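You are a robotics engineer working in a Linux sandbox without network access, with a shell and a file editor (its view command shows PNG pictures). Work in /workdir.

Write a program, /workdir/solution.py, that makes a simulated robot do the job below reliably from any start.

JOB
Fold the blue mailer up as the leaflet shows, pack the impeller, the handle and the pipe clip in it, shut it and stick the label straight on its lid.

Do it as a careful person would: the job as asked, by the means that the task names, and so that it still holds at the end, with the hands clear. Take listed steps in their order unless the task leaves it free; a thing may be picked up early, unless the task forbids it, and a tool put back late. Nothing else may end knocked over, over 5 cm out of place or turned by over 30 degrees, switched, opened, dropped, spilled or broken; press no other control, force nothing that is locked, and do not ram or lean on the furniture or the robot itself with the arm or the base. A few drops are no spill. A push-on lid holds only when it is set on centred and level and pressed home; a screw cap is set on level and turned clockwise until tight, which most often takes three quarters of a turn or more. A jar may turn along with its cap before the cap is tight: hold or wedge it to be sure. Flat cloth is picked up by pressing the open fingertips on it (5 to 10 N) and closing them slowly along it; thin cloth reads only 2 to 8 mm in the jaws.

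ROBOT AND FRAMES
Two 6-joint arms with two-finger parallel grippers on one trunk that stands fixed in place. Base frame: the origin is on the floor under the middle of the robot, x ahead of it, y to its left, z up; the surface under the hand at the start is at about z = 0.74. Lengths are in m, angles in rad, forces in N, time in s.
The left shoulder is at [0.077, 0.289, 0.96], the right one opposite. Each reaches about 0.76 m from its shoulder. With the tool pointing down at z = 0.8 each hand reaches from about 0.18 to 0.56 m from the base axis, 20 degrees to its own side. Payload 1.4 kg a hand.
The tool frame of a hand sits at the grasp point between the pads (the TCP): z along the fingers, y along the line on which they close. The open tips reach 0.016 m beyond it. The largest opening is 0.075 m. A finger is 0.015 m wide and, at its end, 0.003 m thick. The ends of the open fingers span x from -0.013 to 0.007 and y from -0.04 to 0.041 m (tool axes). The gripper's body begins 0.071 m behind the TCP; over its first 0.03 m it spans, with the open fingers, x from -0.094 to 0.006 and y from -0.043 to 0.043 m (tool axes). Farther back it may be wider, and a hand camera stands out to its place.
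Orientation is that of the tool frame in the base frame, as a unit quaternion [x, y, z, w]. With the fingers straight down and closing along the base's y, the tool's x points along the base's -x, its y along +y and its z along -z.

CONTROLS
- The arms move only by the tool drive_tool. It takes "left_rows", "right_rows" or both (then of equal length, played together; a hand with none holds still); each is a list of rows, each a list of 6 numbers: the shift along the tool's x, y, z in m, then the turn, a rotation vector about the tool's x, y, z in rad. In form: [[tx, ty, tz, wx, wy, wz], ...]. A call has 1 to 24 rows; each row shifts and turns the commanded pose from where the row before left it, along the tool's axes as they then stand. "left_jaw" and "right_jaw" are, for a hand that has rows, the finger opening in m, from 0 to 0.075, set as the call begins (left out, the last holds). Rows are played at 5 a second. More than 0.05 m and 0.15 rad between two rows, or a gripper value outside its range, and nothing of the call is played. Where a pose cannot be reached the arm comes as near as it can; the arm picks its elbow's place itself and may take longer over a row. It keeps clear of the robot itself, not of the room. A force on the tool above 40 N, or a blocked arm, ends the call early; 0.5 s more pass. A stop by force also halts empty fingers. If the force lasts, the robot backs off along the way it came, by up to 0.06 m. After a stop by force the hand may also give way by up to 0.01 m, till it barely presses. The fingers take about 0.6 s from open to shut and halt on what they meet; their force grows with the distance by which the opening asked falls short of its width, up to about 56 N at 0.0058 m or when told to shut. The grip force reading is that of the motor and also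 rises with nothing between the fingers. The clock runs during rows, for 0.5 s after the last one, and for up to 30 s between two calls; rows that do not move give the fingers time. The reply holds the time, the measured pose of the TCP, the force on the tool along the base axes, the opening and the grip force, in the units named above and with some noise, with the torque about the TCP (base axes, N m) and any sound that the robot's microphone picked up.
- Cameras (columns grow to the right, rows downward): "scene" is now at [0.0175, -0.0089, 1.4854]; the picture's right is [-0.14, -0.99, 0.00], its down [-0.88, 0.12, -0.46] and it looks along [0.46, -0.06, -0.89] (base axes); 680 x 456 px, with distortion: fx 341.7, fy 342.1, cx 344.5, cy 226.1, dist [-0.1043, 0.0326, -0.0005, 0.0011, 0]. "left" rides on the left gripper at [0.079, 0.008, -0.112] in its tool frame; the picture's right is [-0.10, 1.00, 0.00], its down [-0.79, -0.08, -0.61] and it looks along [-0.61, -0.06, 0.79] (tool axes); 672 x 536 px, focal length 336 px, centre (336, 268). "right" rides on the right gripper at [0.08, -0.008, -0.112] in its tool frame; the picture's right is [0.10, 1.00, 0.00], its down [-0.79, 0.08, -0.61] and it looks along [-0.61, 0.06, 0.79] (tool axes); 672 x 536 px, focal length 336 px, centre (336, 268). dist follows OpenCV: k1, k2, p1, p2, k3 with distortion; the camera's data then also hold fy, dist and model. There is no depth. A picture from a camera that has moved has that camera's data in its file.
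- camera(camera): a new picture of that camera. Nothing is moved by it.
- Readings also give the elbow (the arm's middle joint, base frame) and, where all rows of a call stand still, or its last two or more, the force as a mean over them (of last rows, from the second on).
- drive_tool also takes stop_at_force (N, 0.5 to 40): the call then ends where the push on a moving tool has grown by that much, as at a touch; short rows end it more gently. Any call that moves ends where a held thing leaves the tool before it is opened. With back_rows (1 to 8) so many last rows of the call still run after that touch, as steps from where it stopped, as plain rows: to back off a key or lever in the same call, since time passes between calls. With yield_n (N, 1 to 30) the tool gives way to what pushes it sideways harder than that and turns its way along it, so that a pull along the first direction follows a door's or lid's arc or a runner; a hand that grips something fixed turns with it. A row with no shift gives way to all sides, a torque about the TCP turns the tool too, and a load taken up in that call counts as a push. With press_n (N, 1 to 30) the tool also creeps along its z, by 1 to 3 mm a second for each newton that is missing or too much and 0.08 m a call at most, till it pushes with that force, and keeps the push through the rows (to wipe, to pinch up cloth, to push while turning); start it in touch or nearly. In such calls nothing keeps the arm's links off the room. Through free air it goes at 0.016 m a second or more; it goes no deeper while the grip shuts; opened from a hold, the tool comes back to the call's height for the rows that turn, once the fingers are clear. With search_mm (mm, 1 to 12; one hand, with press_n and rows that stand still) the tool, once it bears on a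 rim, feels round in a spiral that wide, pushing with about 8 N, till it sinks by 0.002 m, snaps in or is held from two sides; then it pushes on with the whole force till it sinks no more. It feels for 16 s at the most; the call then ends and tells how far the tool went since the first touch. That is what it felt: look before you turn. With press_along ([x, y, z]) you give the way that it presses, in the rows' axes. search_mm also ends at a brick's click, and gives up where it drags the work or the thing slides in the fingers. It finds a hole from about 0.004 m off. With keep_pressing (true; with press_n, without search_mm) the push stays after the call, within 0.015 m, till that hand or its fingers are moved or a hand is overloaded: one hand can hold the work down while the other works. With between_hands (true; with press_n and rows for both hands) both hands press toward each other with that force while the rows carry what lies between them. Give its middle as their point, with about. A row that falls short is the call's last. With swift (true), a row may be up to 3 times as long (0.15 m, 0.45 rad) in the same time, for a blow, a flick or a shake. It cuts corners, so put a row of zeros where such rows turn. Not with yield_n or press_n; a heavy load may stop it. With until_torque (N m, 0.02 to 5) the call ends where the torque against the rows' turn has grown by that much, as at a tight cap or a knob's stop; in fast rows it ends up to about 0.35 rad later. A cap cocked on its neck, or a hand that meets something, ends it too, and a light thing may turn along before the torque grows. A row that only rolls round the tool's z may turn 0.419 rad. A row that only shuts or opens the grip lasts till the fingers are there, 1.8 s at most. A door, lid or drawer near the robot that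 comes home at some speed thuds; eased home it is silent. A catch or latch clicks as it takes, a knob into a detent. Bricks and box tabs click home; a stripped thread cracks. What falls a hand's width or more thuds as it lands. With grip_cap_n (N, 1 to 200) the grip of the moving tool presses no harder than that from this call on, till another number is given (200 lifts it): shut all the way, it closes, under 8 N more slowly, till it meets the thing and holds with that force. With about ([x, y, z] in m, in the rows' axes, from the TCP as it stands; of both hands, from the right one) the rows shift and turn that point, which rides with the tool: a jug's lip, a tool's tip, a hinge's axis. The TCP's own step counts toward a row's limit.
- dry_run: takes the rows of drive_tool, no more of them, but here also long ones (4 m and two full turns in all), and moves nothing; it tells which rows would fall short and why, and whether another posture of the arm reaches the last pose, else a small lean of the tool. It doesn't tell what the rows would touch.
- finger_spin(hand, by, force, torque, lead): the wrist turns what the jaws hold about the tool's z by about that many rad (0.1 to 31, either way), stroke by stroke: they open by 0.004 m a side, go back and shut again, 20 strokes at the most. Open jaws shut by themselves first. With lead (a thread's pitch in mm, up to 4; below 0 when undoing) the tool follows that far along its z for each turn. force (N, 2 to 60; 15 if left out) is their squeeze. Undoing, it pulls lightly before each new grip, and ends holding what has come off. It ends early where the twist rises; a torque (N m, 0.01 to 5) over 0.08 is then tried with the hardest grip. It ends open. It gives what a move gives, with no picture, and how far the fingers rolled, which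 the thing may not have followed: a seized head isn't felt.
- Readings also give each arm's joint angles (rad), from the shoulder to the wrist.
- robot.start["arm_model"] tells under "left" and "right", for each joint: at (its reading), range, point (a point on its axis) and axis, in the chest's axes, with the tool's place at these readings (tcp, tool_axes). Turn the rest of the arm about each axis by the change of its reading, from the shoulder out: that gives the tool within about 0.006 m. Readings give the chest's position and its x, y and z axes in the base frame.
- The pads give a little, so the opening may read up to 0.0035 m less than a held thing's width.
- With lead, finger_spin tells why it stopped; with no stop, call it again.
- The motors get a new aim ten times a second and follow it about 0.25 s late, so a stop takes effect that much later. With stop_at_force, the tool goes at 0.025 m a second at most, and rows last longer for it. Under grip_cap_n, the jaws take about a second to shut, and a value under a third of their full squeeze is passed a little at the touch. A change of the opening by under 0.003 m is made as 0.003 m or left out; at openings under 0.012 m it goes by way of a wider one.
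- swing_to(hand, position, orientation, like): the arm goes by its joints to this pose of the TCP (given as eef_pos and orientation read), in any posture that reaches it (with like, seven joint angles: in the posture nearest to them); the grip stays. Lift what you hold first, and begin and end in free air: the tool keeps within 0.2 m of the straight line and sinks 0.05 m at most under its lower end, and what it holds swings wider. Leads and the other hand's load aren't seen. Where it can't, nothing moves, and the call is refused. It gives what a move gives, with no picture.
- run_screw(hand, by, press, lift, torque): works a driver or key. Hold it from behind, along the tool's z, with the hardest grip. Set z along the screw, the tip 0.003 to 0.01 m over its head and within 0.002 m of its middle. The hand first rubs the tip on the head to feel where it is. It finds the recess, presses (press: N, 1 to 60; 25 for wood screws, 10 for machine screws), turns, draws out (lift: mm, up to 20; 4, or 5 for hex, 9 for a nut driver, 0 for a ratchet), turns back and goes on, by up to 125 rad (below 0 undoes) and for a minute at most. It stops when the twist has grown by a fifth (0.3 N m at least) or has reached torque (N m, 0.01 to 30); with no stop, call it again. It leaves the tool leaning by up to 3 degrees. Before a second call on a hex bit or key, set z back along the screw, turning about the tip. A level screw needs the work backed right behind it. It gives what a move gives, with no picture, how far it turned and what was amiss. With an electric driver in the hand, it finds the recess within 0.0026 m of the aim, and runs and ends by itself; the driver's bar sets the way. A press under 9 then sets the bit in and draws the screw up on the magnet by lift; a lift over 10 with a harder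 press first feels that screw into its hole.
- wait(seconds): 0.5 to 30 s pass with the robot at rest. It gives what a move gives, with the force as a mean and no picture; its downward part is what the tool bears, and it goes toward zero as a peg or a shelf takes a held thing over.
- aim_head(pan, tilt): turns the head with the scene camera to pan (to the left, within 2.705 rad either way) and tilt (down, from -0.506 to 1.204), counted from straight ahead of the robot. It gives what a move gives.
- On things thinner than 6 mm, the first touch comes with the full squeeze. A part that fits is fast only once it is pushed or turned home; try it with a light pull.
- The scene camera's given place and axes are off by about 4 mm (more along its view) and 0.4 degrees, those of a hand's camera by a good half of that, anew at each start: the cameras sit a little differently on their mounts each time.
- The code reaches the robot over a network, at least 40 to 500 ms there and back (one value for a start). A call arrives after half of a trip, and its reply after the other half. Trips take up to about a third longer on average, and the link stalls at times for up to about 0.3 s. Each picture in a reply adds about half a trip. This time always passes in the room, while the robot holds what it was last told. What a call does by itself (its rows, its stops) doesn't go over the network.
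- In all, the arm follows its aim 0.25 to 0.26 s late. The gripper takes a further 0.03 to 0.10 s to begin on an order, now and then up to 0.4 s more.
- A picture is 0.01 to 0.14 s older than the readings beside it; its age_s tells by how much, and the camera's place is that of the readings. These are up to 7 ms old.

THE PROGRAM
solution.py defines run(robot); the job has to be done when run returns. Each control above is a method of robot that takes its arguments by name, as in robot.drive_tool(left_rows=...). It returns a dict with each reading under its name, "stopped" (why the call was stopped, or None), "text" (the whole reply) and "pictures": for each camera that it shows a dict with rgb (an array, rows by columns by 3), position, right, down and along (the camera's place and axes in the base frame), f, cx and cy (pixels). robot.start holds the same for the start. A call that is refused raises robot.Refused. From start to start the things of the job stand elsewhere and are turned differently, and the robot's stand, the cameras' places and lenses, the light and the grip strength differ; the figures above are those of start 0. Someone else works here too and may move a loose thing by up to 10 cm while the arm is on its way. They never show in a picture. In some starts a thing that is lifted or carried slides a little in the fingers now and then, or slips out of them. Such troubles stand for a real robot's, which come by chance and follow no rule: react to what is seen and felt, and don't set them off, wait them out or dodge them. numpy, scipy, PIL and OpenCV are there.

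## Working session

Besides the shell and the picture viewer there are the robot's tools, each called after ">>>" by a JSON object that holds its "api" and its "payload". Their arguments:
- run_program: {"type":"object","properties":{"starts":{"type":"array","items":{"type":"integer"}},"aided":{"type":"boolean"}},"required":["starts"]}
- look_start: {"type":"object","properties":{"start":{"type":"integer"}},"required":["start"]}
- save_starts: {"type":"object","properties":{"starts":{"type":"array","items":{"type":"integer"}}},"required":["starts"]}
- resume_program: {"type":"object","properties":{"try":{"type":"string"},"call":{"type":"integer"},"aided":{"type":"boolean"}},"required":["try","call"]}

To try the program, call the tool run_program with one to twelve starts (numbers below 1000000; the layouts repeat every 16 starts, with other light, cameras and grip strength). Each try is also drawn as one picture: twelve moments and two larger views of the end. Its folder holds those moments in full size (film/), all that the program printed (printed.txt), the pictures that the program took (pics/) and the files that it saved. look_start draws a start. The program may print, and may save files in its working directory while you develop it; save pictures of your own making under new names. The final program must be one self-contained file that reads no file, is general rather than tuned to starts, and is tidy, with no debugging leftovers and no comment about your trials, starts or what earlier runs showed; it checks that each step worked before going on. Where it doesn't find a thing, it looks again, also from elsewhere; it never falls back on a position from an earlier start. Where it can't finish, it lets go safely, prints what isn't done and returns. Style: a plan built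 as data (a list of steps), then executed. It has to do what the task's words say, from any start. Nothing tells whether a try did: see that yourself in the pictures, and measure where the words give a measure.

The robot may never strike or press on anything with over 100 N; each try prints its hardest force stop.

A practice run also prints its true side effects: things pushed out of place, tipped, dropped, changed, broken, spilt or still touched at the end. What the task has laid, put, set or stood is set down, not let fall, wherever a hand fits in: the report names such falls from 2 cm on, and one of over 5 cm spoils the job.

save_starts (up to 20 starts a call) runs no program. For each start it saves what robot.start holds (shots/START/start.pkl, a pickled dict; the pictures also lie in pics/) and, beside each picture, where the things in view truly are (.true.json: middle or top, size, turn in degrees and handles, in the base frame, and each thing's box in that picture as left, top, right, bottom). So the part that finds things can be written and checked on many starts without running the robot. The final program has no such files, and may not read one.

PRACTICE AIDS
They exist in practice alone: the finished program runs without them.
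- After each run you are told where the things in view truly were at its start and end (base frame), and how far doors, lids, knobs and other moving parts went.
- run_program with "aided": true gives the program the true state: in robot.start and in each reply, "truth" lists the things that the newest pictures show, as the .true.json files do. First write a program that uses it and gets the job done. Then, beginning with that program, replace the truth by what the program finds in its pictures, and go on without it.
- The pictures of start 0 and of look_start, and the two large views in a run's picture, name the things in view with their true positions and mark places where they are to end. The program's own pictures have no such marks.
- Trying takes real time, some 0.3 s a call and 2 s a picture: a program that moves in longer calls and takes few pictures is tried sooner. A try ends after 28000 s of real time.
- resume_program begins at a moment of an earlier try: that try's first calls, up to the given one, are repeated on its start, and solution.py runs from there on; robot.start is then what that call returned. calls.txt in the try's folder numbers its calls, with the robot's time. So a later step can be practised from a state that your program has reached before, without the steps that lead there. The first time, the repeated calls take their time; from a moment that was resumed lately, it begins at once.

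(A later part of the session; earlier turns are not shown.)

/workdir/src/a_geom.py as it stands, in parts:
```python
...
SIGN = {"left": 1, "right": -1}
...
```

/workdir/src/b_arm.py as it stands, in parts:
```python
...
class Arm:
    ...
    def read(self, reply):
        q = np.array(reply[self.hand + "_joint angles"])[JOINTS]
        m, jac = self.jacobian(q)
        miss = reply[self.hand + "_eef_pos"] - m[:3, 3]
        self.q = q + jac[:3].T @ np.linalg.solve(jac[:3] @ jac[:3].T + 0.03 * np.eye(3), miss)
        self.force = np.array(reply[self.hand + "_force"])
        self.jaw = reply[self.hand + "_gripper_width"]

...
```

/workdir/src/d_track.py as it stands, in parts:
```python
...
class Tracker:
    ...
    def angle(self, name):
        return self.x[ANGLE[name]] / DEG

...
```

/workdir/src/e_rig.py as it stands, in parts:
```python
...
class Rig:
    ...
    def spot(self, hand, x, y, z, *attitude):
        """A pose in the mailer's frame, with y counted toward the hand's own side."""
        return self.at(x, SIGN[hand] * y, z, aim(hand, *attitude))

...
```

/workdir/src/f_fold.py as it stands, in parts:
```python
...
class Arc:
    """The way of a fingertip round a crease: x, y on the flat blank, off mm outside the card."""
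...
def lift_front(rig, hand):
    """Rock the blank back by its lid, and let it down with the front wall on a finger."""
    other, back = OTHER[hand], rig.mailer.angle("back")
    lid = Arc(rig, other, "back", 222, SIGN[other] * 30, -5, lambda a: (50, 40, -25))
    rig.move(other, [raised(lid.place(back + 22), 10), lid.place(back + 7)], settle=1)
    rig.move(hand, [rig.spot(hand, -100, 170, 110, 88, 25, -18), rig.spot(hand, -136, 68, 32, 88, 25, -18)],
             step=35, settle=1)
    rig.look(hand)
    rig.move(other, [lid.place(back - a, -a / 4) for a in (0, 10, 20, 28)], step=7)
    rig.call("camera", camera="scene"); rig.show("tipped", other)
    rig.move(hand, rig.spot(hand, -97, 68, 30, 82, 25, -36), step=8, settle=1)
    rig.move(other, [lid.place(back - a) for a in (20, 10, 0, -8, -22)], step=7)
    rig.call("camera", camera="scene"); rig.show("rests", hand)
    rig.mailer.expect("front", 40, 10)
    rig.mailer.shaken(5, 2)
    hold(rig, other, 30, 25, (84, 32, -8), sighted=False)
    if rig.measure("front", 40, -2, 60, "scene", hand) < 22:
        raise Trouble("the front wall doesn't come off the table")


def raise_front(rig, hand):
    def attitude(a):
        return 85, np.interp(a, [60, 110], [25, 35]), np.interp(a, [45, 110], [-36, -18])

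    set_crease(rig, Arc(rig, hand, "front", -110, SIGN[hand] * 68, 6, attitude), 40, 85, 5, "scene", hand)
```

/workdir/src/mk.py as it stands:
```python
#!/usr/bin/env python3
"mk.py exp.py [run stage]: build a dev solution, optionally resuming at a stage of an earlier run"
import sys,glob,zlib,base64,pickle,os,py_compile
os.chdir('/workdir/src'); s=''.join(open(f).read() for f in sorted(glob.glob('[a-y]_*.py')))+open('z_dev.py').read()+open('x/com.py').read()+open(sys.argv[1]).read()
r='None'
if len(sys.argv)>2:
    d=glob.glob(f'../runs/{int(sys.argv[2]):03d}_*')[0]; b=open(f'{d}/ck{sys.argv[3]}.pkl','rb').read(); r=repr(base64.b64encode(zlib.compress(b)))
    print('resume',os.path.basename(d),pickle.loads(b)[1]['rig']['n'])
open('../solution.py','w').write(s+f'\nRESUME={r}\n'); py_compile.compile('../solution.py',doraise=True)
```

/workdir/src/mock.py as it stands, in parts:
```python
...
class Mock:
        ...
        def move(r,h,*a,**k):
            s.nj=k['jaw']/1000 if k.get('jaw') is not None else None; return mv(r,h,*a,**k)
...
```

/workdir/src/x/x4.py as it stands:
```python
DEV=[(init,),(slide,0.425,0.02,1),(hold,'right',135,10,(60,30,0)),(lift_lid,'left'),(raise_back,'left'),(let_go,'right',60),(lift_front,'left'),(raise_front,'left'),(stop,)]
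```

```bash
cd /workdir; cat src/mock.py dev/g2.py dev/geo.py; ls runs | tail -5; ls start0/pics runs/002_start0/pics
```

```text
"kinematic stand-in for the robot: catches exceptions, unreachable poses and keep-clear hits. usage: mock.py start"
import sys,os,pickle,json,glob,io,contextlib
sys.path[:0]=['/workdir','/workdir/dev']; os.chdir('/workdir/dev'); import geo
os.makedirs('/tmp/mock',exist_ok=True); os.chdir('/tmp/mock')
import solution as S, numpy as np
import g2; os.chdir('/tmp/mock')
S.Tracker.find=lambda t,v,n,lo,hi:(t.expect(n,t.angle(n),0.5),99)[1]
class Mock:
    class Refused(Exception): pass
    def __init__(s,n):
        s.start=pickle.load(open(f'/workdir/shots/{n}/start.pkl','rb')); t={}
        for f in glob.glob(f'/workdir/shots/{n}/pics/*.true.json'):
            j=json.load(open(f)); t.update({x['name']:x for x in(j if isinstance(j,list) else j['things'])})
        s.start['truth']=list(t.values()); s.said=set()
        s.X={h:S.inverse(S.Arm(h,s.start).chain(S.Arm(h,s.start).q)[0])@S.View(h,s.start['pictures'][h]).told for h in S.HANDS}
    def attach(s,rig):
        s.rig=rig; rig.seed=False; s.q={h:a.q for h,a in rig.arms.items()}; s.jaw={h:a.jaw for h,a in rig.arms.items()}
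        cm=S.Arm.commands
        def commands(arm,path,forces):
            q=arm.wanted; out=cm(arm,path,forces); o=rig.arms[S.OTHER[arm.hand]]; B=geo.full(o.hand,o.goal,o.wanted,o.jaw)
            for M,qc in list(zip(path,out))[::2]+[(path[-1],out[-1])]:
                C=geo.full(arm.hand,arm.chain(qc)[0]@S.TIP,qc,arm.jaw); Bc=geo.full(o.hand,o.chain(o.sent)[0]@S.TIP,o.sent,o.jaw)
                q=arm.solve(M,q); A=geo.full(arm.hand,M,q,arm.jaw); l=geo.hand(arm.hand,arm.jaw)[1]; n=len(l)
                fr=rig.mailer.poses; hc=g2.handclear(arm.hand,M,s.jaw[arm.hand] if s.nj is None else s.nj,fr); hc.pop('plate'); hc.pop('table'); hc.update({'L'+k:d.min() for k,d in g2.pd(fr,A[n:]).items()})
                for k,v,lim in(*[(k,v,0.003) for k,v in hc.items()],('cplate',geo.plate(C[:n,:3]).min(),0.010),('clink',(geo.plate(C[n:,:3])-C[n:,3]).min(),0.018),('carm',geo.armarm(C[::2],Bc[::2]),0.015),('plate',geo.plate(A[:n,:3]).min(),0.008),('arm',geo.armarm(A[::2],B[::2]),0.015),('table',A[:n][l>1,2].min()-0.74,0.008),('joint',geo.margin(arm.hand,q)/10,0.007)):
                    if v<lim: s.warn(rig,arm.hand,k,v,M)
            return out
        S.Arm.commands=commands; mv=S.Rig.move
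        def move(r,h,*a,**k):
            s.nj=k['jaw']/1000 if k.get('jaw') is not None else None; return mv(r,h,*a,**k)
        S.Rig.move=move
    nj=None; W={}
    def warn(s,rig,h,k,v,M):
        key=(rig.stage,h,k); p=S.carry(S.inverse(rig.mailer.frame),M[:3,3])*1e3; w=s.W.setdefault(key,[9,None,rig.n,rig.n]); w[3]=rig.n
        if v<w[0]: w[:2]=v,p
    def reply(s):
        r=dict(stopped=None,text='',t=0)
        for h,a in s.rig.arms.items():
            q=np.zeros(7); q[S.JOINTS]=s.q[h]; r.update({h+'_joint angles':q,h+'_eef_pos':a.chain(s.q[h])[0][:3,3],h+'_force':[0,0,0],h+'_gripper_width':s.jaw[h],h+'_grasp_force':0})
        return r
    def drive_tool(s,**k):
        for h in S.HANDS:
            if h+'_rows' in k:
                R=np.array(k[h+'_rows']); assert len(R)<=24 and np.linalg.norm(R[:,:3],axis=1).max()<0.05 and np.linalg.norm(R[:,3:],axis=1).max()<0.15
                s.q[h]=s.rig.arms[h].wanted; s.jaw[h]=k.get(h+'_jaw',s.jaw[h])
        return s.reply()
    def wait(s,seconds): return s.reply()
    def aim_head(s,pan,tilt): return s.reply()
    def camera(s,camera):
        p=dict(s.start['pictures'][camera]); p['rgb']=p['rgb']*0+120
        if camera in S.HANDS:
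            M=s.rig.arms[camera].chain(s.q[camera])[0]@s.X[camera]; p.update(position=M[:3,3],right=M[:3,0],down=M[:3,1],along=M[:3,2])
        return dict(stopped=None,text='',pictures={camera:p})
o=io.StringIO()
with contextlib.redirect_stdout(o): S.run(Mock(int(sys.argv[1])))
for l in o.getvalue().split('\n'):
    if l.startswith('EXC') or len(sys.argv)>2: print(l)
    elif l.startswith('=='):
        k=int(l.split()[1]); w=[f"{h[0]}:{n} {v[0]*1e3:.0f}@{v[2]}-{v[3]}({v[1][0]:.0f},{v[1][1]:.0f},{v[1][2]:.0f})" for (st,h,n),v in Mock.W.items() if st==k]
        print(l.split(' t=')[0][:50],*w)
"clearance checks in the terms of solution.py"
import sys,os; sys.path[:0]=['/workdir','/workdir/dev']; os.chdir('/workdir/dev')
import geo,numpy as np,cv2,solution as S
from solution import aim,pose,about,sin,cos
def P(x,y,z,R): return pose(np.array([x,y,z])/1000,R)
def F(x=0.35,y=0.02,yaw=0): return pose((x,y,0.74),about('z',yaw))
def save(d): cv2.imwrite('/tmp/m.png',np.hstack(d))
check=geo.check
import itertools
ARM={h:S.Arm(h,geo.S0) for h in S.HANDS}
def pd(fr,Pw,skip=()):
    "min distance of points to each convex panel (approx outside corners)"
    o={}
    for n,M in fr.items():
        if n in skip: continue
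        p=S.PANELS[n]; Q=(Pw[:,:3]-M[:3,3])@M[:3,:3]; e=np.maximum((Q@p.normals.T-p.reach).max(1),0)
        o[n]=(np.hypot(e,Q[:,2])-0.0015-(Pw[:,3] if Pw.shape[1]>3 else 0))
    return o
NAME={''.join(w[0] for w in n.split()) if ' ' in n else n:n for n in S.CREASES}
def frames(Fm,ang):
    a={NAME[k]:v for k,v in ang.items()}
    return S.panel_poses(Fm,[a.get(n,0)*S.DEG for n in S.CREASES])
def iks(h,M,q=None):
    a=ARM[h]; d=M[:2,3]-[0.06,0.3*S.SIGN[h]]
    for q0 in([] if q is None else [q])+[np.array([-np.arctan2(d[1],d[0]),0.5,1.5,1.0,1.57,r]) for r in(0,1.4,-1.4)]:
        r=solve(a,M,q0)
        if r is not None: return r
def solve(a,target,q):
    w=np.array([1,1,1,.2,.2,.2]); last=9
    for k in range(25):
        m,jac=a.jacobian(q,S.TIP); miss=w*np.r_[target[:3,3]-m[:3,3],cv2.Rodrigues(target[:3,:3]@m[:3,:3].T)[0].ravel()]; e=np.linalg.norm(miss)
        if e<3e-4: return q
        if k>5 and e>0.93*last: return None
        last=e; jac=w[:,None]*jac; st=np.linalg.solve(jac.T@jac+1e-4*np.eye(6),jac.T@miss)
        q=np.clip(q+st*min(1,0.6/np.abs(st).max()),*(a.limits+[0.03,-0.03]).T)
def handclear(h,M,jaw,fr,extra=None):
    Pw,l=geo.cloud(h,M,jaw); Q=Pw[l>0]; ll=l[l>0]; out={'plate':geo.plate(Pw).min()-0.012,'table':Pw[l>1,2].min()-0.743}
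    dep=((M[:3,3]-Q)@M[:3,2]); k=np.where(ll==1,np.clip(0.07/np.maximum(dep,0.02),1,3),1)
    for n,d in pd(fr,Q).items(): out[n]=(d*k).min()
    c=S.carry(M,np.array([-0.03,0,-0.09]))
    if (S.first_hit(fr,c,Q[ll>1][::3])<1).any() or any((S.first_hit(fr,S.carry(M,np.array([0,sg*jaw/2000*1000,-0.004])),Q[(ll==1)&(sg*((Q-M[:3,3])@M[:3,1])>0)][::2])<1).any() for sg in(1,-1)): out['cross']=-0.02
    if extra: out['x']=extra(Pw)
    return out
def body(h,M,jaw,q=None):
    q=iks(h,M,q); return (None,None) if q is None else (q,geo.full(h,M,q,jaw))
FORCE=[0]
def score(h,Fm,samples,R,others=None,floor=-1,extra=None):
    worst=(1,''); Ms=[Fm@P(*s[0],R) for s in samples]; frs=[s[3] for s in samples]
    for M,s,fr in zip(Ms,samples,frs):
        worst=min(worst,*[(v,k) for k,v in handclear(h,M,s[2]/1000,fr,extra).items()])
        if worst[0]<floor: return worst
    q=None
    for i,(M,s,fr) in enumerate(zip(Ms,samples,frs)):
        q=iks(h,M,q)
        if q is None: return(-1,'ik')
        L=geo.links(h,q); worst=min(worst,(geo.margin(h,q)/10-0.003,'joint'),(geo.plate(L[:,:3]).min()-0.045,'lplate'),*[(d.min(),'L'+n) for n,d in pd(fr,L).items()])
        if FORCE[0]:
            a=ARM[h]; qc=q+a.jacobian(q,S.TIP)[1][:3].T@np.array([0,0,-FORCE[0]])/S.STIFFNESS; C=geo.full(h,a.chain(qc)[0]@S.TIP,qc,s[2]/1000)
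            worst=min(worst,((geo.plate(C[:,:3])-C[:,3]).min()-0.013,'cplate'))
        if others is not None:
            A=geo.full(h,M,q,s[2]/1000)
            for B in others: worst=min(worst,(geo.armarm(A[::2],B[::2])-0.015,'arm'))
        if worst[0]<floor: return worst
    return worst
def best(h,Fms,samples,others=None,H=range(-90,181,22),L=range(-30,71,14),Sd=range(-70,81,15),top=4,tag='',extra=None):
    "samples: (xyz, angles, jaw); others: list of (pose in mailer frame, jaw mm) of the other hand"
    Fms=Fms if isinstance(Fms,list) else [Fms]
    pre=[]
    for Fm in Fms:
        ob=None
        if others:
            ob=[body(S.OTHER[h],Fm@M,j/1000)[1] for M,j in others]
            if any(b is None for b in ob): print(tag,'other hand unreachable'); return
        pre.append((Fm,[(*s,frames(Fm,s[1])) for s in samples],ob))
    def sc(o,floor):
        w=(1,'')
        for Fm,ss,ob in pre:
            w=min(w,score(h,Fm,ss,aim(h,*o),ob,floor,extra))
            if w[0]<floor: break
        return w
    res=[]; floor=-0.012
    G=list(itertools.product(H,L,Sd)); np.random.default_rng(0).shuffle(G)
    for o in G:
        w=sc(o,floor)
        if w[0]>=floor: res.append((w,tuple(o))); res.sort(reverse=True); floor=max(floor,res[min(len(res)-1,25)][0][0] if len(res)>25 else -1)
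    out=[]
    for w,o in res:
        if any(np.linalg.norm(S.turn_of(aim(h,*o).T@aim(h,*p)))<0.6 for _,p in out): continue
        for st in(8,4):
            for _ in range(6):
                c=[tuple(np.add(o,st*sg*np.eye(3,dtype=int)[k])) for k in range(3) for sg in(1,-1)]
                c=[p for p in c if min(H)<=p[0]<=max(H) and min(L)<=p[1]<=max(L) and min(Sd)<=p[2]<=max(Sd)]
                w2,o2=max((sc(p,w[0]),p) for p in c)
                if w2[0]<=w[0]+1e-4: break
                w,o=w2,o2
        out.append((w,o))
        if len(out)>=top: break
    print(tag,' | '.join(f'{tuple(map(int,o))} {w[0]*1e3:.0f} {w[1]}' for w,o in sorted(out,reverse=True)),flush=True)
def rate(h,Fm,samples,o,others=None):
    ob=[body(S.OTHER[h],Fm@M,j/1000)[1] for M,j in others] if others else None
    w=score(h,Fm,[(*s,frames(Fm,s[1])) for s in samples],aim(h,*o) if len(np.shape(o))==1 else o,ob); return f'{w[0]*1e3:.0f} {w[1]}'
def onback(a,r,y,off=5): return (56.5+r*cos(a)+off*sin(a),y,1.5+r*sin(a)-off*cos(a))
def onfront(a,r,y,off=4): return (-56.5-r*cos(a)-off*sin(a),y,1.5+r*sin(a)-off*cos(a))
def onear(end,side,a,r=38,z=40,off=5): return (end*(56.5+off*cos(a)-r*sin(a)),side*(85+r*cos(a)+off*sin(a)),z)
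"offline geometry: hand cloud, mailer panels, clearances, wireframe views"
import pickle,cv2
from kin0 import *
exec(open('lib1.py').read().split('class Arm')[0])
S0=pickle.load(open('/workdir/shots/0/start.pkl','rb')); K={h:Kin(S0['arm_model'][h]) for h in('left','right')}
def boxpts(lo,hi,d=0.012):
    g=[np.linspace(a,b,max(2,int((b-a)/d)+1)) for a,b in zip(lo,hi)]; P=np.array(np.meshgrid(*g)).reshape(3,-1).T
    return P[((P==lo)|(P==hi)).any(1)]
import functools
@functools.cache
def hand(h,jaw=0):
    "points in the tip frame, labels 0 tip end,1 finger,2 body,3 camera"
    o=[];l=[]
    for d in np.r_[0:0.02:0.004,0.02:0.072:0.008]:
        x0=max(-0.094,-0.003-1.25*d); 
        for x in np.linspace(x0,0.007,max(3,int((0.007-x0)/0.006))):
            th=0.003+0.27*d
            for y in(jaw/2,jaw/2+th):
                for s in(1,-1): o.append([x,s*y,0.016-d]); l.append(0 if d<0.022 else 1)
    B=[boxpts([-0.094,-0.043,-0.088],[0.006,0.043,-0.066])]
    a=np.arange(16)*np.pi/8; B.append(np.array([[-0.044+0.03*np.cos(t),0.03*np.sin(t),z] for t in a for z in np.arange(-0.1,-0.16,-0.012)]))
    cy=0.008 if h=='left' else -0.008; C=boxpts([-0.021,-0.021,-0.025],[0.021,0.021,0.002])@ry(-37.7).T+[0.079,cy,-0.112]
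    C=np.vstack([C,np.linspace([0.0,cy,-0.13],[0.075,cy,-0.13],8)])
    B=np.vstack(B); return np.vstack([o,B,C])-TIP,np.r_[l,[2]*len(B),[3]*len(C)]
def links(h,q):
    p,R,Pj,A=K[h].fk(q,True); o=[]
    for a,b,r in((Pj[1],Pj[2],0.04),(Pj[2],Pj[3],0.035),(Pj[3],Pj[4],0.035),(Pj[4],Pj[5],0.032)):
        o+=[[*x,r] for x in np.linspace(a,b,max(2,int(np.linalg.norm(b-a)/0.03)))]
    o+=[[*(Pj[4]+A[4]*t),0.036] for t in(-0.022,0.022)]+[[*(Pj[3]+A[3]*t),0.038] for t in(-0.03,0.03)]
    return np.array(o)
def ik(h,M,q=None):
    M=M@T(-TIP); best=None
    d=M[:2,3]-[0.06,0.3 if h=='left' else -0.3]
    for q0 in([] if q is None else [q])+[[-np.arctan2(d[1],d[0]),0.5,1.5,1.0,1.57,r] for r in(0,1.5,-1.5)]:
        q1,e=K[h].ik(M[:3,3],M[:3,:3],q0)
        if best is None or e<best[1]: best=(q1,e)
        if e<1e-4: break
    return best
def margin(h,q): return np.minimum(q-K[h].rng[:,0],K[h].rng[:,1]-q).min()
# panels: name: (parent, hinge point, hinge axis, outline mm)
def _panels():
    o={'base':(None,None,None,[(-56.5,-88.4),(56.5,-88.4),(56.5,88.4),(-56.5,88.4)]),
    'front':('base',(-56.5,0),(0,1),[(-56.5,-85),(-56.5,85),(-124,85),(-124,10),(-116,6),(-114,0),(-116,-6),(-124,-10),(-124,-85)]),
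    'back':('base',(56.5,0),(0,-1),[(56.5,-85),(124.5,-85),(124.5,85),(56.5,85)]),
    'lid':('back',(124.5,0),(0,-1),[(124.5,-77.5),(234.3,-77.5),(234.3,77.5),(124.5,77.5)]),
    'tuck':('lid',(234.3,0),(0,-1),[(234.3,-72.6),(276,-72.6),(290,-66.7),(295.8,-52.6),(295.8,52.6),(290,66.7),(276,72.6),(234.3,72.6)])}
    for s,n in((1,'L'),(-1,'R')):
        m=lambda p:[(x,s*y) for x,y in p]; ear=[(60,85),(121,85),(121,111),(106,137),(60,137)]
        o['outer'+n]=('base',(0,s*88.4),(s,0),m([(-58,88.4),(58,88.4),(58,156.5),(-58,156.5)]))
        o['top'+n]=('outer'+n,(0,s*156.5),(s,0),m([(-54,156.5),(54,156.5),(54,163.2),(-54,163.2)]))
        o['inner'+n]=('top'+n,(0,s*163.2),(s,0),m([(-53.7,163.2),(53.7,163.2),(51,228.5),(-51,228.5)]))
        o['fear'+n]=('front',(0,s*85),(s,0),m([(-x,y) for x,y in ear])); o['bear'+n]=('back',(0,s*85),(s,0),m(ear))
        o['wing'+n]=('lid',(0,s*77.5),(s,0),m([(126,77.5),(226.6,77.5),(207,135.7),(172,135.7),(153,120),(137,101)]))
    return o
PAN=_panels()
def pframes(ang,F=np.eye(4)):
    o={}
    for n,(par,p,a,_) in PAN.items():
        if par is None: o[n]=F@T((0,0,0.0015)); continue
        p=np.array([*p,0])/1000; o[n]=o[par]@T(p,rotv(np.array([*a,0])*ang.get(n,0)*D))@T(-p)
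    return o
def pdist(n,M,Pw):
    Q=(Pw-M[:3,3])@M[:3,:3]; V=np.array(PAN[n][3])/1000; E=np.roll(V,-1,0)-V; d=Q[:,None,:2]-V
    t=np.clip((d*E).sum(2)/(E*E).sum(1),0,1); e=np.linalg.norm(d-t[...,None]*E,axis=2).min(1)
    cr=((V[:,1]>Q[:,None,1])!=(V[:,1]+E[:,1]>Q[:,None,1]))&(d[...,0]<E[:,0]*d[...,1]/np.where(E[:,1]==0,1e-9,E[:,1]))
    return np.hypot(np.where(cr.sum(1)%2,0,e),Q[:,2])-0.0015
def cloud(h,M,jaw=0):
    P,l=hand(h,jaw); return P@M[:3,:3].T+M[:3,3],l
def plate(P): return np.hypot(np.maximum(P[:,0]-0.16,0),np.maximum(P[:,2]-0.848,0))
def armarm(A,B):
    from scipy.spatial.distance import cdist
    return (cdist(A[:,:3],B[:,:3])-A[:,3:]-B[:,3]).min()
def full(h,M,q,jaw=0):
    P,l=cloud(h,M,jaw); return np.vstack([np.c_[P,np.zeros(len(P))],links(h,q)])
def check(F,ang,hands,tag='',draw=None,quiet=False):
    "hands: {h:(pose in mailer frame,jaw)}"
    fr=pframes(ang,F); s=tag; A={}; worst=1
    for h,(M,jaw) in hands.items():
        M=F@M; q,e=ik(h,M); P,l=cloud(h,M,jaw); A[h]=full(h,M,q,jaw); Lk=links(h,q)
        ds={n:min(pdist(n,fr[n],P[l>0]).min(),(pdist(n,fr[n],Lk[:,:3])-Lk[:,3]).min()) for n in PAN}
        s+=f" |{h[0]} {'IK!%.3f'%e if e>1e-3 else 'm%.2f'%margin(h,q)} pl{plate(P).min()*1e3:.0f} tb{(P[l>1,2].min()-0.74)*1e3:.0f} "+' '.join(f'{n}{d*1e3:.0f}' for n,d in ds.items() if d<0.010)
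    if len(A)==2: s+=f" |aa{armarm(*A.values())*1e3:.0f}"
    if not quiet: print(s)
    if draw is not None: draw.append(view(F,fr,A,tag))
def view(F,fr,A,tag,sc=900):
    ims=[]
    for u,v in(([0,-1,0],[-1,0,0]),([0,-1,0],[0,0,-1]),([1,0,0],[0,0,-1])):
        im=np.full((380 if v[0] else 270,520,3),255,np.uint8); f=lambda P:np.int32(np.c_[(P-F[:3,3])@u*sc+260,(P-F[:3,3])@v*sc+255])
        for n,M in fr.items(): cv2.polylines(im,[f(np.c_[np.array(PAN[n][3])/1000,np.zeros(len(PAN[n][3]))]@M[:3,:3].T+M[:3,3])],True,(200,80,0),1)
        for (h,a) in A.items():
            for p,r in zip(f(a[:,:3]),a[:,3]): cv2.circle(im,tuple(map(int,p)),int(r*sc),(0,0,200) if h=='left' else (0,130,0),1)
        cv2.putText(im,tag,(3,12),0,0.45,(0,0,0),1); ims.append(im)
    return np.vstack(ims)
def Pm(x,y,z,R): return T(np.array([x,y,z])/1000,R)
if __name__=='__main__':
    import re
    R=pickle.load(open('../runs/017_start14/res.pkl','rb')); out=[]
    for r in R:
        m=re.search(r'\(row (\d+): ([^;]*); short by ([\d.]+) m',r[-1])
        if not m or 'would meet' not in m[2]: continue
        k,s=int(m[1]),float(m[3])
        if r[0]=='plate': out.append(round(plate(cloud('right',T((0.32-0.01*(k-2)+s,-0.1,r[1]),ori(*r[2])))[0]).min()*1e3))
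        else:
            M=T((r[4],-0.15+0.01*(k-2)-s,0.8),ori(*r[3])); ML=T(*K['left'].fk(r[1]))@T(TIP)
            out.append(('a',round(1e3*armarm(full('right',M,ik('right',M)[0]),full('left',ML,r[1])))))
    print([o for o in out if type(o)!=tuple]);print([o[1] for o in out if type(o)==tuple])
037_start11
038_start11
039_start11
040_start11
041_start11
runs/002_start0/pics:
000_left.json
000_left.png
000_right.json
000_right.png
000_scene.json
000_scene.png
002_scene.json
002_scene.png
008_right.json
008_right.png
010_right.json
010_right.png
013_right.json
013_right.png
015_right.json
015_right.png
017_right.json
017_right.png

start0/pics:
000_left.json
000_left.png
000_right.json
000_right.png
000_scene.json
000_scene.png
```

View /workdir/runs/002_start0/pics/010_right.png

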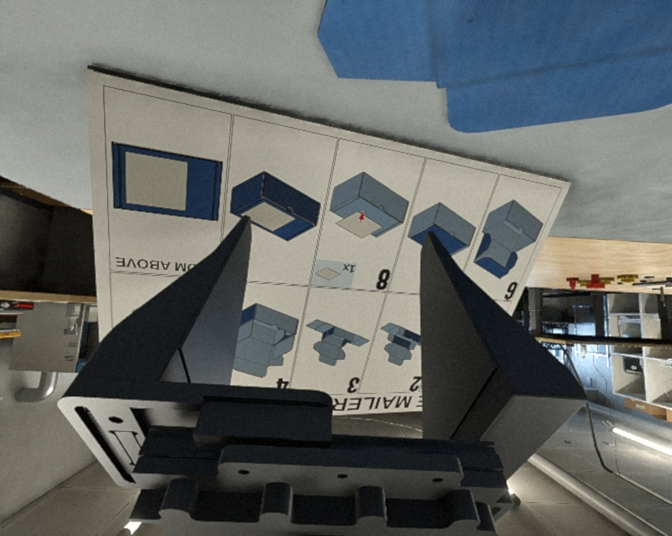

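View /workdir/start0/pics/000_scene.png

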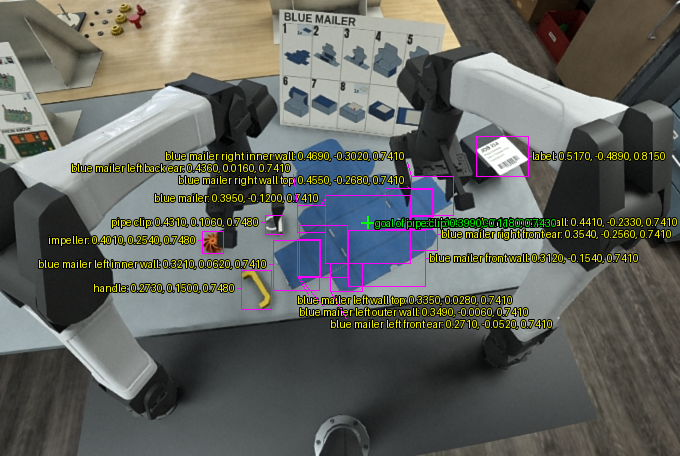

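```bash
cd /workdir/src; tail -30 ../runs/040_start11/printed.txt | cut -c1-220; python3 - <<'E'
import re
s=open('f_fold.py').read()
s=s.replace("for a in (0, 10, 20, 28)], step=7)","for a in (0, 10, 20, 30, 40)], step=7)")
s=s.replace("for a in (20, 10, 0, -8, -22)], step=7)","for a in (30, 20, 10, 0, -8, -22)], step=7)")
s=s.replace("rig.spot(hand, -136, 68, 32, 88, 25, -18)]","rig.spot(hand, -140, 50, 22, 88, 25, -18)]")
s=s.replace("rig.move(hand, rig.spot(hand, -97, 68, 30, 82, 25, -36), step=8, settle=1)","rig.move(hand, [rig.spot(hand, -97, 50, 20, 82, 25, -36), rig.spot(hand, -95, 50, 28, 82, 25, -36)], step=8, settle=1)")
open('f_fold.py','w').write(s)
E
./mk.py x/x4.py 38 6; python3 mock.py 11
```

```text
== 6 lift_front left @115 t=212.4
tipped #122 r:[154.3 -28.  126.2] F[-5 -3  1] j0 box(393,22,-5,t13) back=66 lw=22
rests #127 l:[-96.2  67.8  30.8] F[ 0 -1 -3] j0 box(408,17,-5,t15) back=66
hold #132 r:[ 21.7 -28.   -2.7] F[-1 -1 23] j0 box(416,21,-11) back=67
  measure front likely 40 -> 24.2+-1.4 true 0.7 est(389,24,-4) #133 box(416,21,-11) back=67
== 7 raise_front left @133 t=249.0
   arc 62 now 92 b17 #135 l:[-61.3  54.3  72.3] F[-1  0 -2] j0 box(416,21,-11) back=67
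   arc 114 now 129 b9 #137 l:[-22.3  76.6  54.5] F[-2  0  1] j0 box(416,21,-11) back=67
   arc 139 now 149 b-14 #139 l:[-25.2  77.2  25.4] F[-2  0  1] j0 box(416,21,-11) back=67
  arc 139 now 149 b-14 shift[-22.1  -1.1  -8.5] #139 l:[-25.2  77.2  25.4] F[-2  0  1] j0 box(416,21,-11) back=67
  measure front likely 86 -> None true 0.7 est(389,24,-4) #143 box(416,21,-11) back=67
EXC Trouble("the front can't be seen") [('raise_front', 841), ('set_crease', 770)]
resume 038_start11 115
== 6 lift_front left @115 r:cross -20@118-121(98,-30,160) r:lid -4@118-121(119,-30,151) r:tuck -4@118-121(104,-30,159) r:Ltuck -18@118-121(177,-30,100)
== 7 raise_front left @129 l:cross -20@129-144(-96,55,30) l:front 2@144-144(-48,68,55)
== 8 stop @146
```

>>> {"api": "resume_program", "payload": {"try": "038_start11", "call": 115, "aided": true}}

```text
start 11: the program ran to its end; ended at 253 s after 18 calls; force stops 0; side effects: wp mailer is still touched; wp mailer front is still touched; picture: runs/042_start11/film.png
truly, at the start (base frame, m): blue mailer middle [0.256, 0.042, 0.741], turned -98.0 degrees; impeller middle [0.341, 0.363, 0.748], turned -130.0 degrees; blue mailer inside top [0.26, 0.042, 0.743], turned -98.0 degrees; handle middle [0.527, 0.298, 0.748], turned 97.0 degrees; pipe clip middle [0.423, 0.427, 0.748], turned 170.0 degrees; label middle [0.232, -0.3, 0.815], turned -119.0 degrees; label feeder middle [0.264, -0.319, 0.777], turned -119.0 degrees; blue mailer right lid wing middle [0.419, -0.084, 0.741], turned to 0.0 degrees (shut 90.0, open 0.0); blue mailer right inner wall middle [0.228, -0.152, 0.741], turned to 0.0 degrees (shut 90.0, open 0.0); blue mailer right back ear middle [0.329, -0.079, 0.741], turned to 0.0 degrees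 (shut 90.0, open 0.0); blue mailer right wall top middle [0.234, -0.116, 0.741], turned to 0.0 degrees (shut 90.0, open 0.0); blue mailer right outer wall middle [0.239, -0.079, 0.741], turned to -0.0 degrees (shut 90.0, open 0.0); blue mailer lid middle [0.434, 0.017, 0.741], turned to -0.0 degrees (shut 90.0, open 0.0); blue mailer tuck flap middle [0.518, 0.006, 0.741], turned to -0.0 degrees (shut 90.0, open 0.0); blue mailer back wall middle [0.346, 0.03, 0.741], turned to -0.0 degrees (shut 90.0, open 0.0); blue mailer left inner wall middle [0.283, 0.237, 0.741], turned to 0.0 degrees (shut 90.0, open 0.0)
truly, at the end (base frame, m): blue mailer middle [0.399, 0.026, 0.741], turned -99.0 degrees; blue mailer inside top [0.403, 0.026, 0.743], turned -99.0 degrees; handle middle [0.527, 0.298, 0.748], turned 97.0 degrees; label middle [0.232, -0.3, 0.815], turned -119.0 degrees; blue mailer back wall middle [0.469, 0.016, 0.772], turned to 64.7 degrees (shut 90.0, open 0.0); blue mailer front wall middle [0.312, 0.04, 0.753], turned to 19.8 degrees (shut 90.0, open 0.0); blue mailer left front ear middle [0.33, 0.149, 0.753], turned to 0.0 degrees (shut 90.0, open 0.0); blue mailer right back ear middle [0.452, -0.093, 0.771], turned to -1.3 degrees (shut 90.0, open 0.0); blue mailer right outer wall middle [0.38, -0.095, 0.742], turned to 0.6 degrees (shut 90.0, open 0.0); blue mailer right wall top middle [0.375, -0.131, 0.742], turned to 0.2 degrees (shut 90.0, open 0.0); blue mailer lid middle [0.507, 0.01, 0.852], turned to -0.7 degrees (shut 90.0, open 0.0); blue mailer right front ear middle [0.296, -0.069, 0.753], turned to 0.0 degrees (shut 90.0, open 0.0); blue mailer right lid wing middle [0.492, -0.091, 0.852], turned to 0.1 degrees (shut 90.0, open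 0.0); blue mailer left outer wall middle [0.418, 0.148, 0.742], turned to 0.6 degrees (shut 90.0, open 0.0); blue mailer left back ear middle [0.486, 0.124, 0.771], turned to -1.3 degrees (shut 90.0, open 0.0); blue mailer right inner wall middle [0.369, -0.168, 0.743], turned to -0.0 degrees (shut 90.0, open 0.0)
truly, parts that move: blue mailer right lid wing turns from 90 (shut) to 0 (open) degrees: 0 at the start, 0 to 0.1 on the way, 0.1 at the end; blue mailer right inner wall turns from 90 (shut) to 0 (open) degrees: 0 at the start, 0 to 0 on the way, -0 at the end; blue mailer right back ear turns from 90 (shut) to 0 (open) degrees: 0 at the start, -1.3 to 0 on the way, -1.3 at the end; blue mailer right wall top turns from 90 (shut) to 0 (open) degrees: 0 at the start, 0 to 0.2 on the way, 0.2 at the end; blue mailer right outer wall turns from 90 (shut) to 0 (open) degrees: -0 at the start, -0 to 2.2 on the way, 0.6 at the end; blue mailer lid turns from 90 (shut) to 0 (open) degrees: -0 at the start, -0.7 to -0 on the way, -0.7 at the end; blue mailer tuck flap turns from 90 (shut) to 0 (open) degrees: -0 at the start, -1.4 to -0 on the way, -1.4 at the end; blue mailer back wall turns from 90 (shut) to 0 (open) degrees: -0 at the start, -0 to 77.4 on the way, 64.7 at the end
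== 6 lift_front left @115 t=212.4
tipped #122 r:[175.5 -28.  103. ] F[-5 -3  1] j0 box(397,22,-5,t25) back=66 lw=22
rests #127 l:[-96.9  52.3  22. ] F[ 0 -1  2] j0 box(396,22,-5,t22) back=66
hold #132 r:[ 24.8 -24.2  -2.7] F[ 0  1 21] j0 box(399,26,-9) back=65 front=20
  measure front likely 40 -> 18.3+-1.0 true 19.8 est(397,26,-9) #133 box(399,26,-9) back=65 front=20
EXC Trouble("the front wall doesn't come off the table") [('lift_front', 834)]
```

```bash
cd /workdir; ls runs/042_start11/pics | tail; cat src/sh.py; cd src; ./sh.py 42 3 0.7 122 127 133
```

```text
152_left.json
152_left.png
154_scene.json
154_scene.png
160_scene.json
160_scene.png
166_scene.json
166_scene.png
#!/usr/bin/env python3
"sh.py run cols scale n...: montage of looks with the model's outline as it was before (red) and after (green) a refit"
import sys,glob,pickle,cv2,numpy as np
sys.path.insert(0,'/workdir'); import solution as S
d=glob.glob(f'/workdir/runs/{int(sys.argv[1]):03d}_*')[0]; cols=int(sys.argv[2]); sc=float(sys.argv[3]); ims=[]
for n in sys.argv[4:]:
    plain=n.endswith('p'); n=int(n.rstrip('p')); c,pic,st,fresh=pickle.load(open(f'{d}/look{n:03d}.pkl','rb')); k=S.restore(st).mailer
    v=S.View(c,pic); k.prepare(v); im=cv2.resize(np.asarray(pic['rgb'])[:,:,::-1],None,fx=sc,fy=sc,interpolation=cv2.INTER_AREA if sc<1 else cv2.INTER_CUBIC)
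    if not plain:
        for p in k.outline(v)[2]: cv2.circle(im,tuple(map(int,(p+0.5)*sc)),0,(0,0,255),-1)
        k.fit(v)
        for p in k.outline(v)[2]: cv2.circle(im,tuple(map(int,(p+0.5)*sc)),1,(0,255,0),-1)
    if c!='scene': im=im[::-1,::-1].copy()
    elif 0: pass
    cv2.putText(im,f'{n} {c}',(3,14),0,0.5,(0,255,255),1); ims.append(im)
H=max(i.shape[0] for i in ims);W=max(i.shape[1] for i in ims)
g=np.zeros((H*((len(ims)+cols-1)//cols),W*cols,3),np.uint8)
for k,i in enumerate(ims): g[k//cols*H:k//cols*H+i.shape[0],k%cols*W:k%cols*W+i.shape[1]]=i
cv2.imwrite('/tmp/m.png',g)Traceback (most recent call last):
  File "/workdir/src/./sh.py", line 7, in <module>
    plain=n.endswith('p'); n=int(n.rstrip('p')); c,pic,st,fresh=pickle.load(open(f'{d}/look{n:03d}.pkl','rb')); k=S.restore(st).mailer
                                                                            ~~~~^^^^^^^^^^^^^^^^^^^^^^^^^^^^^
FileNotFoundError: [Errno 2] No such file or directory: '/workdir/runs/042_start11/look122.pkl'
```

View /tmp/m.png

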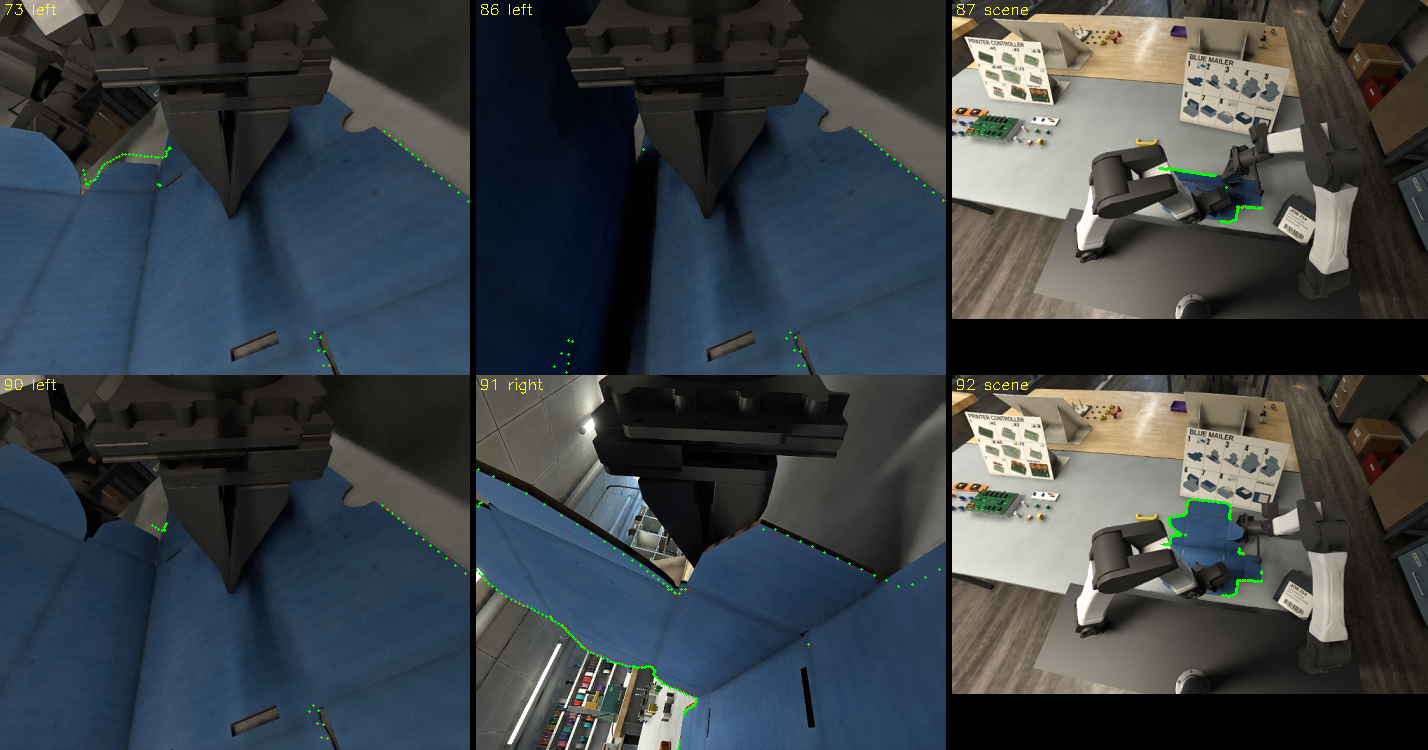

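```bash
cd /workdir; python3 - <<'E'
import cv2,numpy as np
ims=[cv2.imread(f'runs/042_start11/pics/{n}_scene.png')[130:400,170:530] for n in(154,160,166)]
cv2.imwrite('/tmp/m.png',cv2.resize(np.hstack(ims),None,fx=1.3,fy=1.3,interpolation=cv2.INTER_CUBIC))
E
cd src; python3 - <<'E'
s=open('f_fold.py').read()
s=s.replace('"scene", hand) < 22:','"scene", hand) < 12:')
s=s.replace('attitude), 40, 85, 5, "scene", hand)','attitude), rig.mailer.angle("front"), 85, 5, "scene", hand)')
s=s.replace('Arc(rig, hand, "front", -110, SIGN[hand] * 68, 6, attitude)','Arc(rig, hand, "front", -106, SIGN[hand] * 62, 6, attitude)')
open('f_fold.py','w').write(s)
E
./mk.py x/x4.py 38 6; python3 mock.py 11
```

```text
resume 038_start11 115
== 6 lift_front left @115 r:cross -20@118-121(98,-30,160) r:lid -4@118-121(119,-30,151) r:tuck -4@118-121(104,-30,159) r:Ltuck -18@118-121(177,-30,100)
== 7 raise_front left @129 l:cross -20@129-144(-95,54,30) l:front -4@133-144(-31,62,44)
== 8 stop @146
```

View /tmp/m.png

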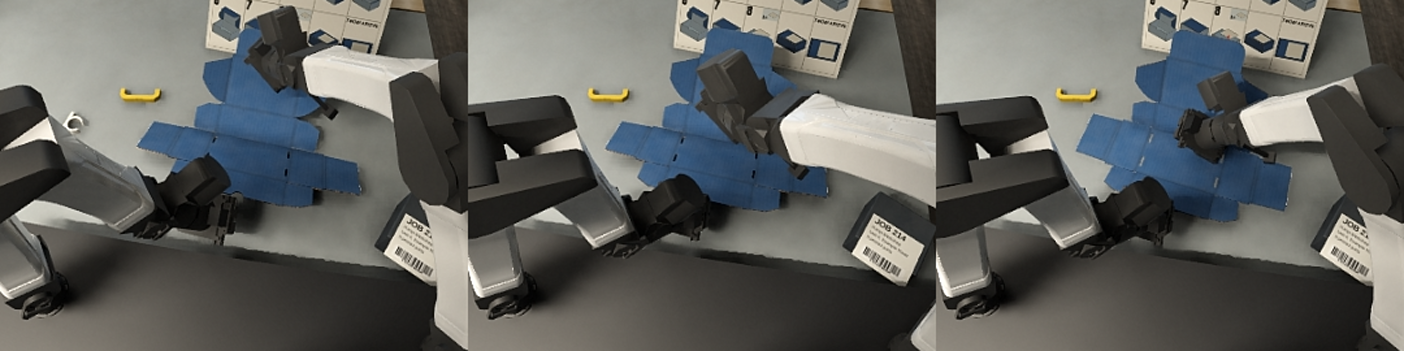

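>>> {"api": "resume_program", "payload": {"try": "038_start11", "call": 115, "aided": true}}

```text
start 11: the program ran to its end; ended at 288 s after 40 calls; force stops 0; side effects: wp mailer is still touched; picture: runs/043_start11/film.png
truly, at the start (base frame, m): blue mailer middle [0.256, 0.042, 0.741], turned -98.0 degrees; impeller middle [0.341, 0.363, 0.748], turned -130.0 degrees; blue mailer inside top [0.26, 0.042, 0.743], turned -98.0 degrees; handle middle [0.527, 0.298, 0.748], turned 97.0 degrees; pipe clip middle [0.423, 0.427, 0.748], turned 170.0 degrees; label middle [0.232, -0.3, 0.815], turned -119.0 degrees; label feeder middle [0.264, -0.319, 0.777], turned -119.0 degrees; blue mailer right lid wing middle [0.419, -0.084, 0.741], turned to 0.0 degrees (shut 90.0, open 0.0); blue mailer right inner wall middle [0.228, -0.152, 0.741], turned to 0.0 degrees (shut 90.0, open 0.0); blue mailer right back ear middle [0.329, -0.079, 0.741], turned to 0.0 degrees (shut 90.0, open 0.0); blue mailer right wall top middle [0.234, -0.116, 0.741], turned to 0.0 degrees (shut 90.0, open 0.0); blue mailer right outer wall middle [0.239, -0.079, 0.741], turned to -0.0 degrees (shut 90.0, open 0.0); blue mailer lid middle [0.434, 0.017, 0.741], turned to -0.0 degrees (shut 90.0, open 0.0); blue mailer tuck flap middle [0.518, 0.006, 0.741], turned to -0.0 degrees (shut 90.0, open 0.0); blue mailer back wall middle [0.346, 0.03, 0.741], turned to -0.0 degrees (shut 90.0, open 0.0); blue mailer left inner wall middle [0.283, 0.237, 0.741], turned to 0.0 degrees (shut 90.0, open 0.0)
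truly, at the end (base frame, m): blue mailer middle [0.412, 0.027, 0.741], turned -106.0 degrees; blue mailer inside top [0.416, 0.026, 0.743], turned -106.0 degrees; handle middle [0.527, 0.298, 0.748], turned 97.0 degrees; pipe clip middle [0.423, 0.427, 0.748], turned 170.0 degrees; label middle [0.232, -0.3, 0.815], turned -119.0 degrees; blue mailer back wall middle [0.479, 0.007, 0.773], turned to 65.9 degrees (shut 90.0, open 0.0); blue mailer front wall middle [0.348, 0.046, 0.774], turned to 73.3 degrees (shut 90.0, open 0.0); blue mailer left front ear middle [0.38, 0.151, 0.773], turned to 0.0 degrees (shut 90.0, open 0.0); blue mailer right back ear middle [0.448, -0.098, 0.771], turned to -1.3 degrees (shut 90.0, open 0.0); blue mailer right outer wall middle [0.377, -0.09, 0.742], turned to 0.0 degrees (shut 90.0, open 0.0); blue mailer right front ear middle [0.317, -0.06, 0.773], turned to 0.0 degrees (shut 90.0, open 0.0); blue mailer right wall top middle [0.366, -0.126, 0.742], turned to 0.2 degrees (shut 90.0, open 0.0); blue mailer lid middle [0.515, -0.003, 0.854], turned to -0.6 degrees (shut 90.0, open 0.0); blue mailer left outer wall middle [0.446, 0.145, 0.742], turned to 0.0 degrees (shut 90.0, open 0.0); blue mailer right lid wing middle [0.485, -0.101, 0.853], turned to 0.1 degrees (shut 90.0, open 0.0); blue mailer left back ear middle [0.51, 0.113, 0.771], turned to -1.3 degrees (shut 90.0, open 0.0)
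truly, parts that move: blue mailer right lid wing turns from 90 (shut) to 0 (open) degrees: 0 at the start, 0 to 0.1 on the way, 0.1 at the end; blue mailer right inner wall turns from 90 (shut) to 0 (open) degrees: 0 at the start, 0 to 0 on the way, -0 at the end; blue mailer right back ear turns from 90 (shut) to 0 (open) degrees: 0 at the start, -1.3 to 0 on the way, -1.3 at the end; blue mailer right wall top turns from 90 (shut) to 0 (open) degrees: 0 at the start, 0 to 0.2 on the way, 0.2 at the end; blue mailer right outer wall turns from 90 (shut) to 0 (open) degrees: -0 at the start, -0 to 2.2 on the way, 0 at the end; blue mailer lid turns from 90 (shut) to 0 (open) degrees: -0 at the start, -0.7 to -0 on the way, -0.6 at the end; blue mailer tuck flap turns from 90 (shut) to 0 (open) degrees: -0 at the start, -1.4 to -0 on the way, -1.4 at the end; blue mailer back wall turns from 90 (shut) to 0 (open) degrees: -0 at the start, -0 to 77.4 on the way, 65.9 at the end
== 6 lift_front left @115 t=212.4
tipped #122 r:[175.  -28.4 102.1] F[-5 -4  0] j0 box(397,22,-5,t25) back=66 lw=22
rests #127 l:[-96.6  53.8  21.5] F[ 0 -1  2] j0 box(396,22,-5,t22) back=66
hold #132 r:[ 25.5 -24.8  -2.8] F[-1  0 21] j0 box(400,27,-10) back=65 front=19
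  measure front likely 40 -> 17.3+-1.0 true 18.8 est(398,26,-9) #133 box(400,27,-10) back=65 front=19
== 7 raise_front left @133 t=251.7
   arc 39 now 37 b3 #135 l:[-101.7   59.2   28.1] F[-4 -1 -5] j0 box(408,27,-14) back=66 front=32
   arc 59 now 59 b1 #137 l:[-87.8  60.7  42. ] F[-6  0 -3] j0 box(410,27,-16) back=66 front=48
   arc 81 now 90 b-1 #139 l:[-62.8  60.7  49.9] F[-7  0  3] j0 box(412,27,-16) back=66 front=71
   arc 112 now 104 b-8 #141 l:[-51.1  63.6  42.7] F[-6 -1  2] j0 box(412,27,-16) back=66 front=81
   arc 126 now 117 b-11 #143 l:[-43.4  64.3  38.1] F[-8  0  3] j0 box(412,27,-16) back=66 front=90
   arc 134 now 126 b-9 #145 l:[-36.7  63.7  36.9] F[-8  0  4] j0 box(412,27,-16) back=66 front=100
   arc 137 now 136 b-7 #147 l:[-29.6  62.6  35.1] F[-8  0  2] j0 box(412,27,-16) back=66 front=112
   arc 141 now 140 b-6 #149 l:[-26.6  62.5  34. ] F[-8  0  2] j0 box(412,27,-16) back=66 front=118
   arc 145 now 144 b-5 #151 l:[-23.4  62.1  32.4] F[-8  0  2] j0 box(412,27,-16) back=66 front=124
  arc 145 now 144 b-5 shift[25.  -5.5 19.3] #151 l:[-23.4  62.1  32.4] F[-8  0  2] j0 box(412,27,-16) back=66 front=124
  measure front likely 82 -> None true 73.3 est(398,28,-10) #155 box(412,27,-16) back=66 front=73
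EXC Trouble("the front can't be seen") [('raise_front', 841), ('set_crease', 770)]
```

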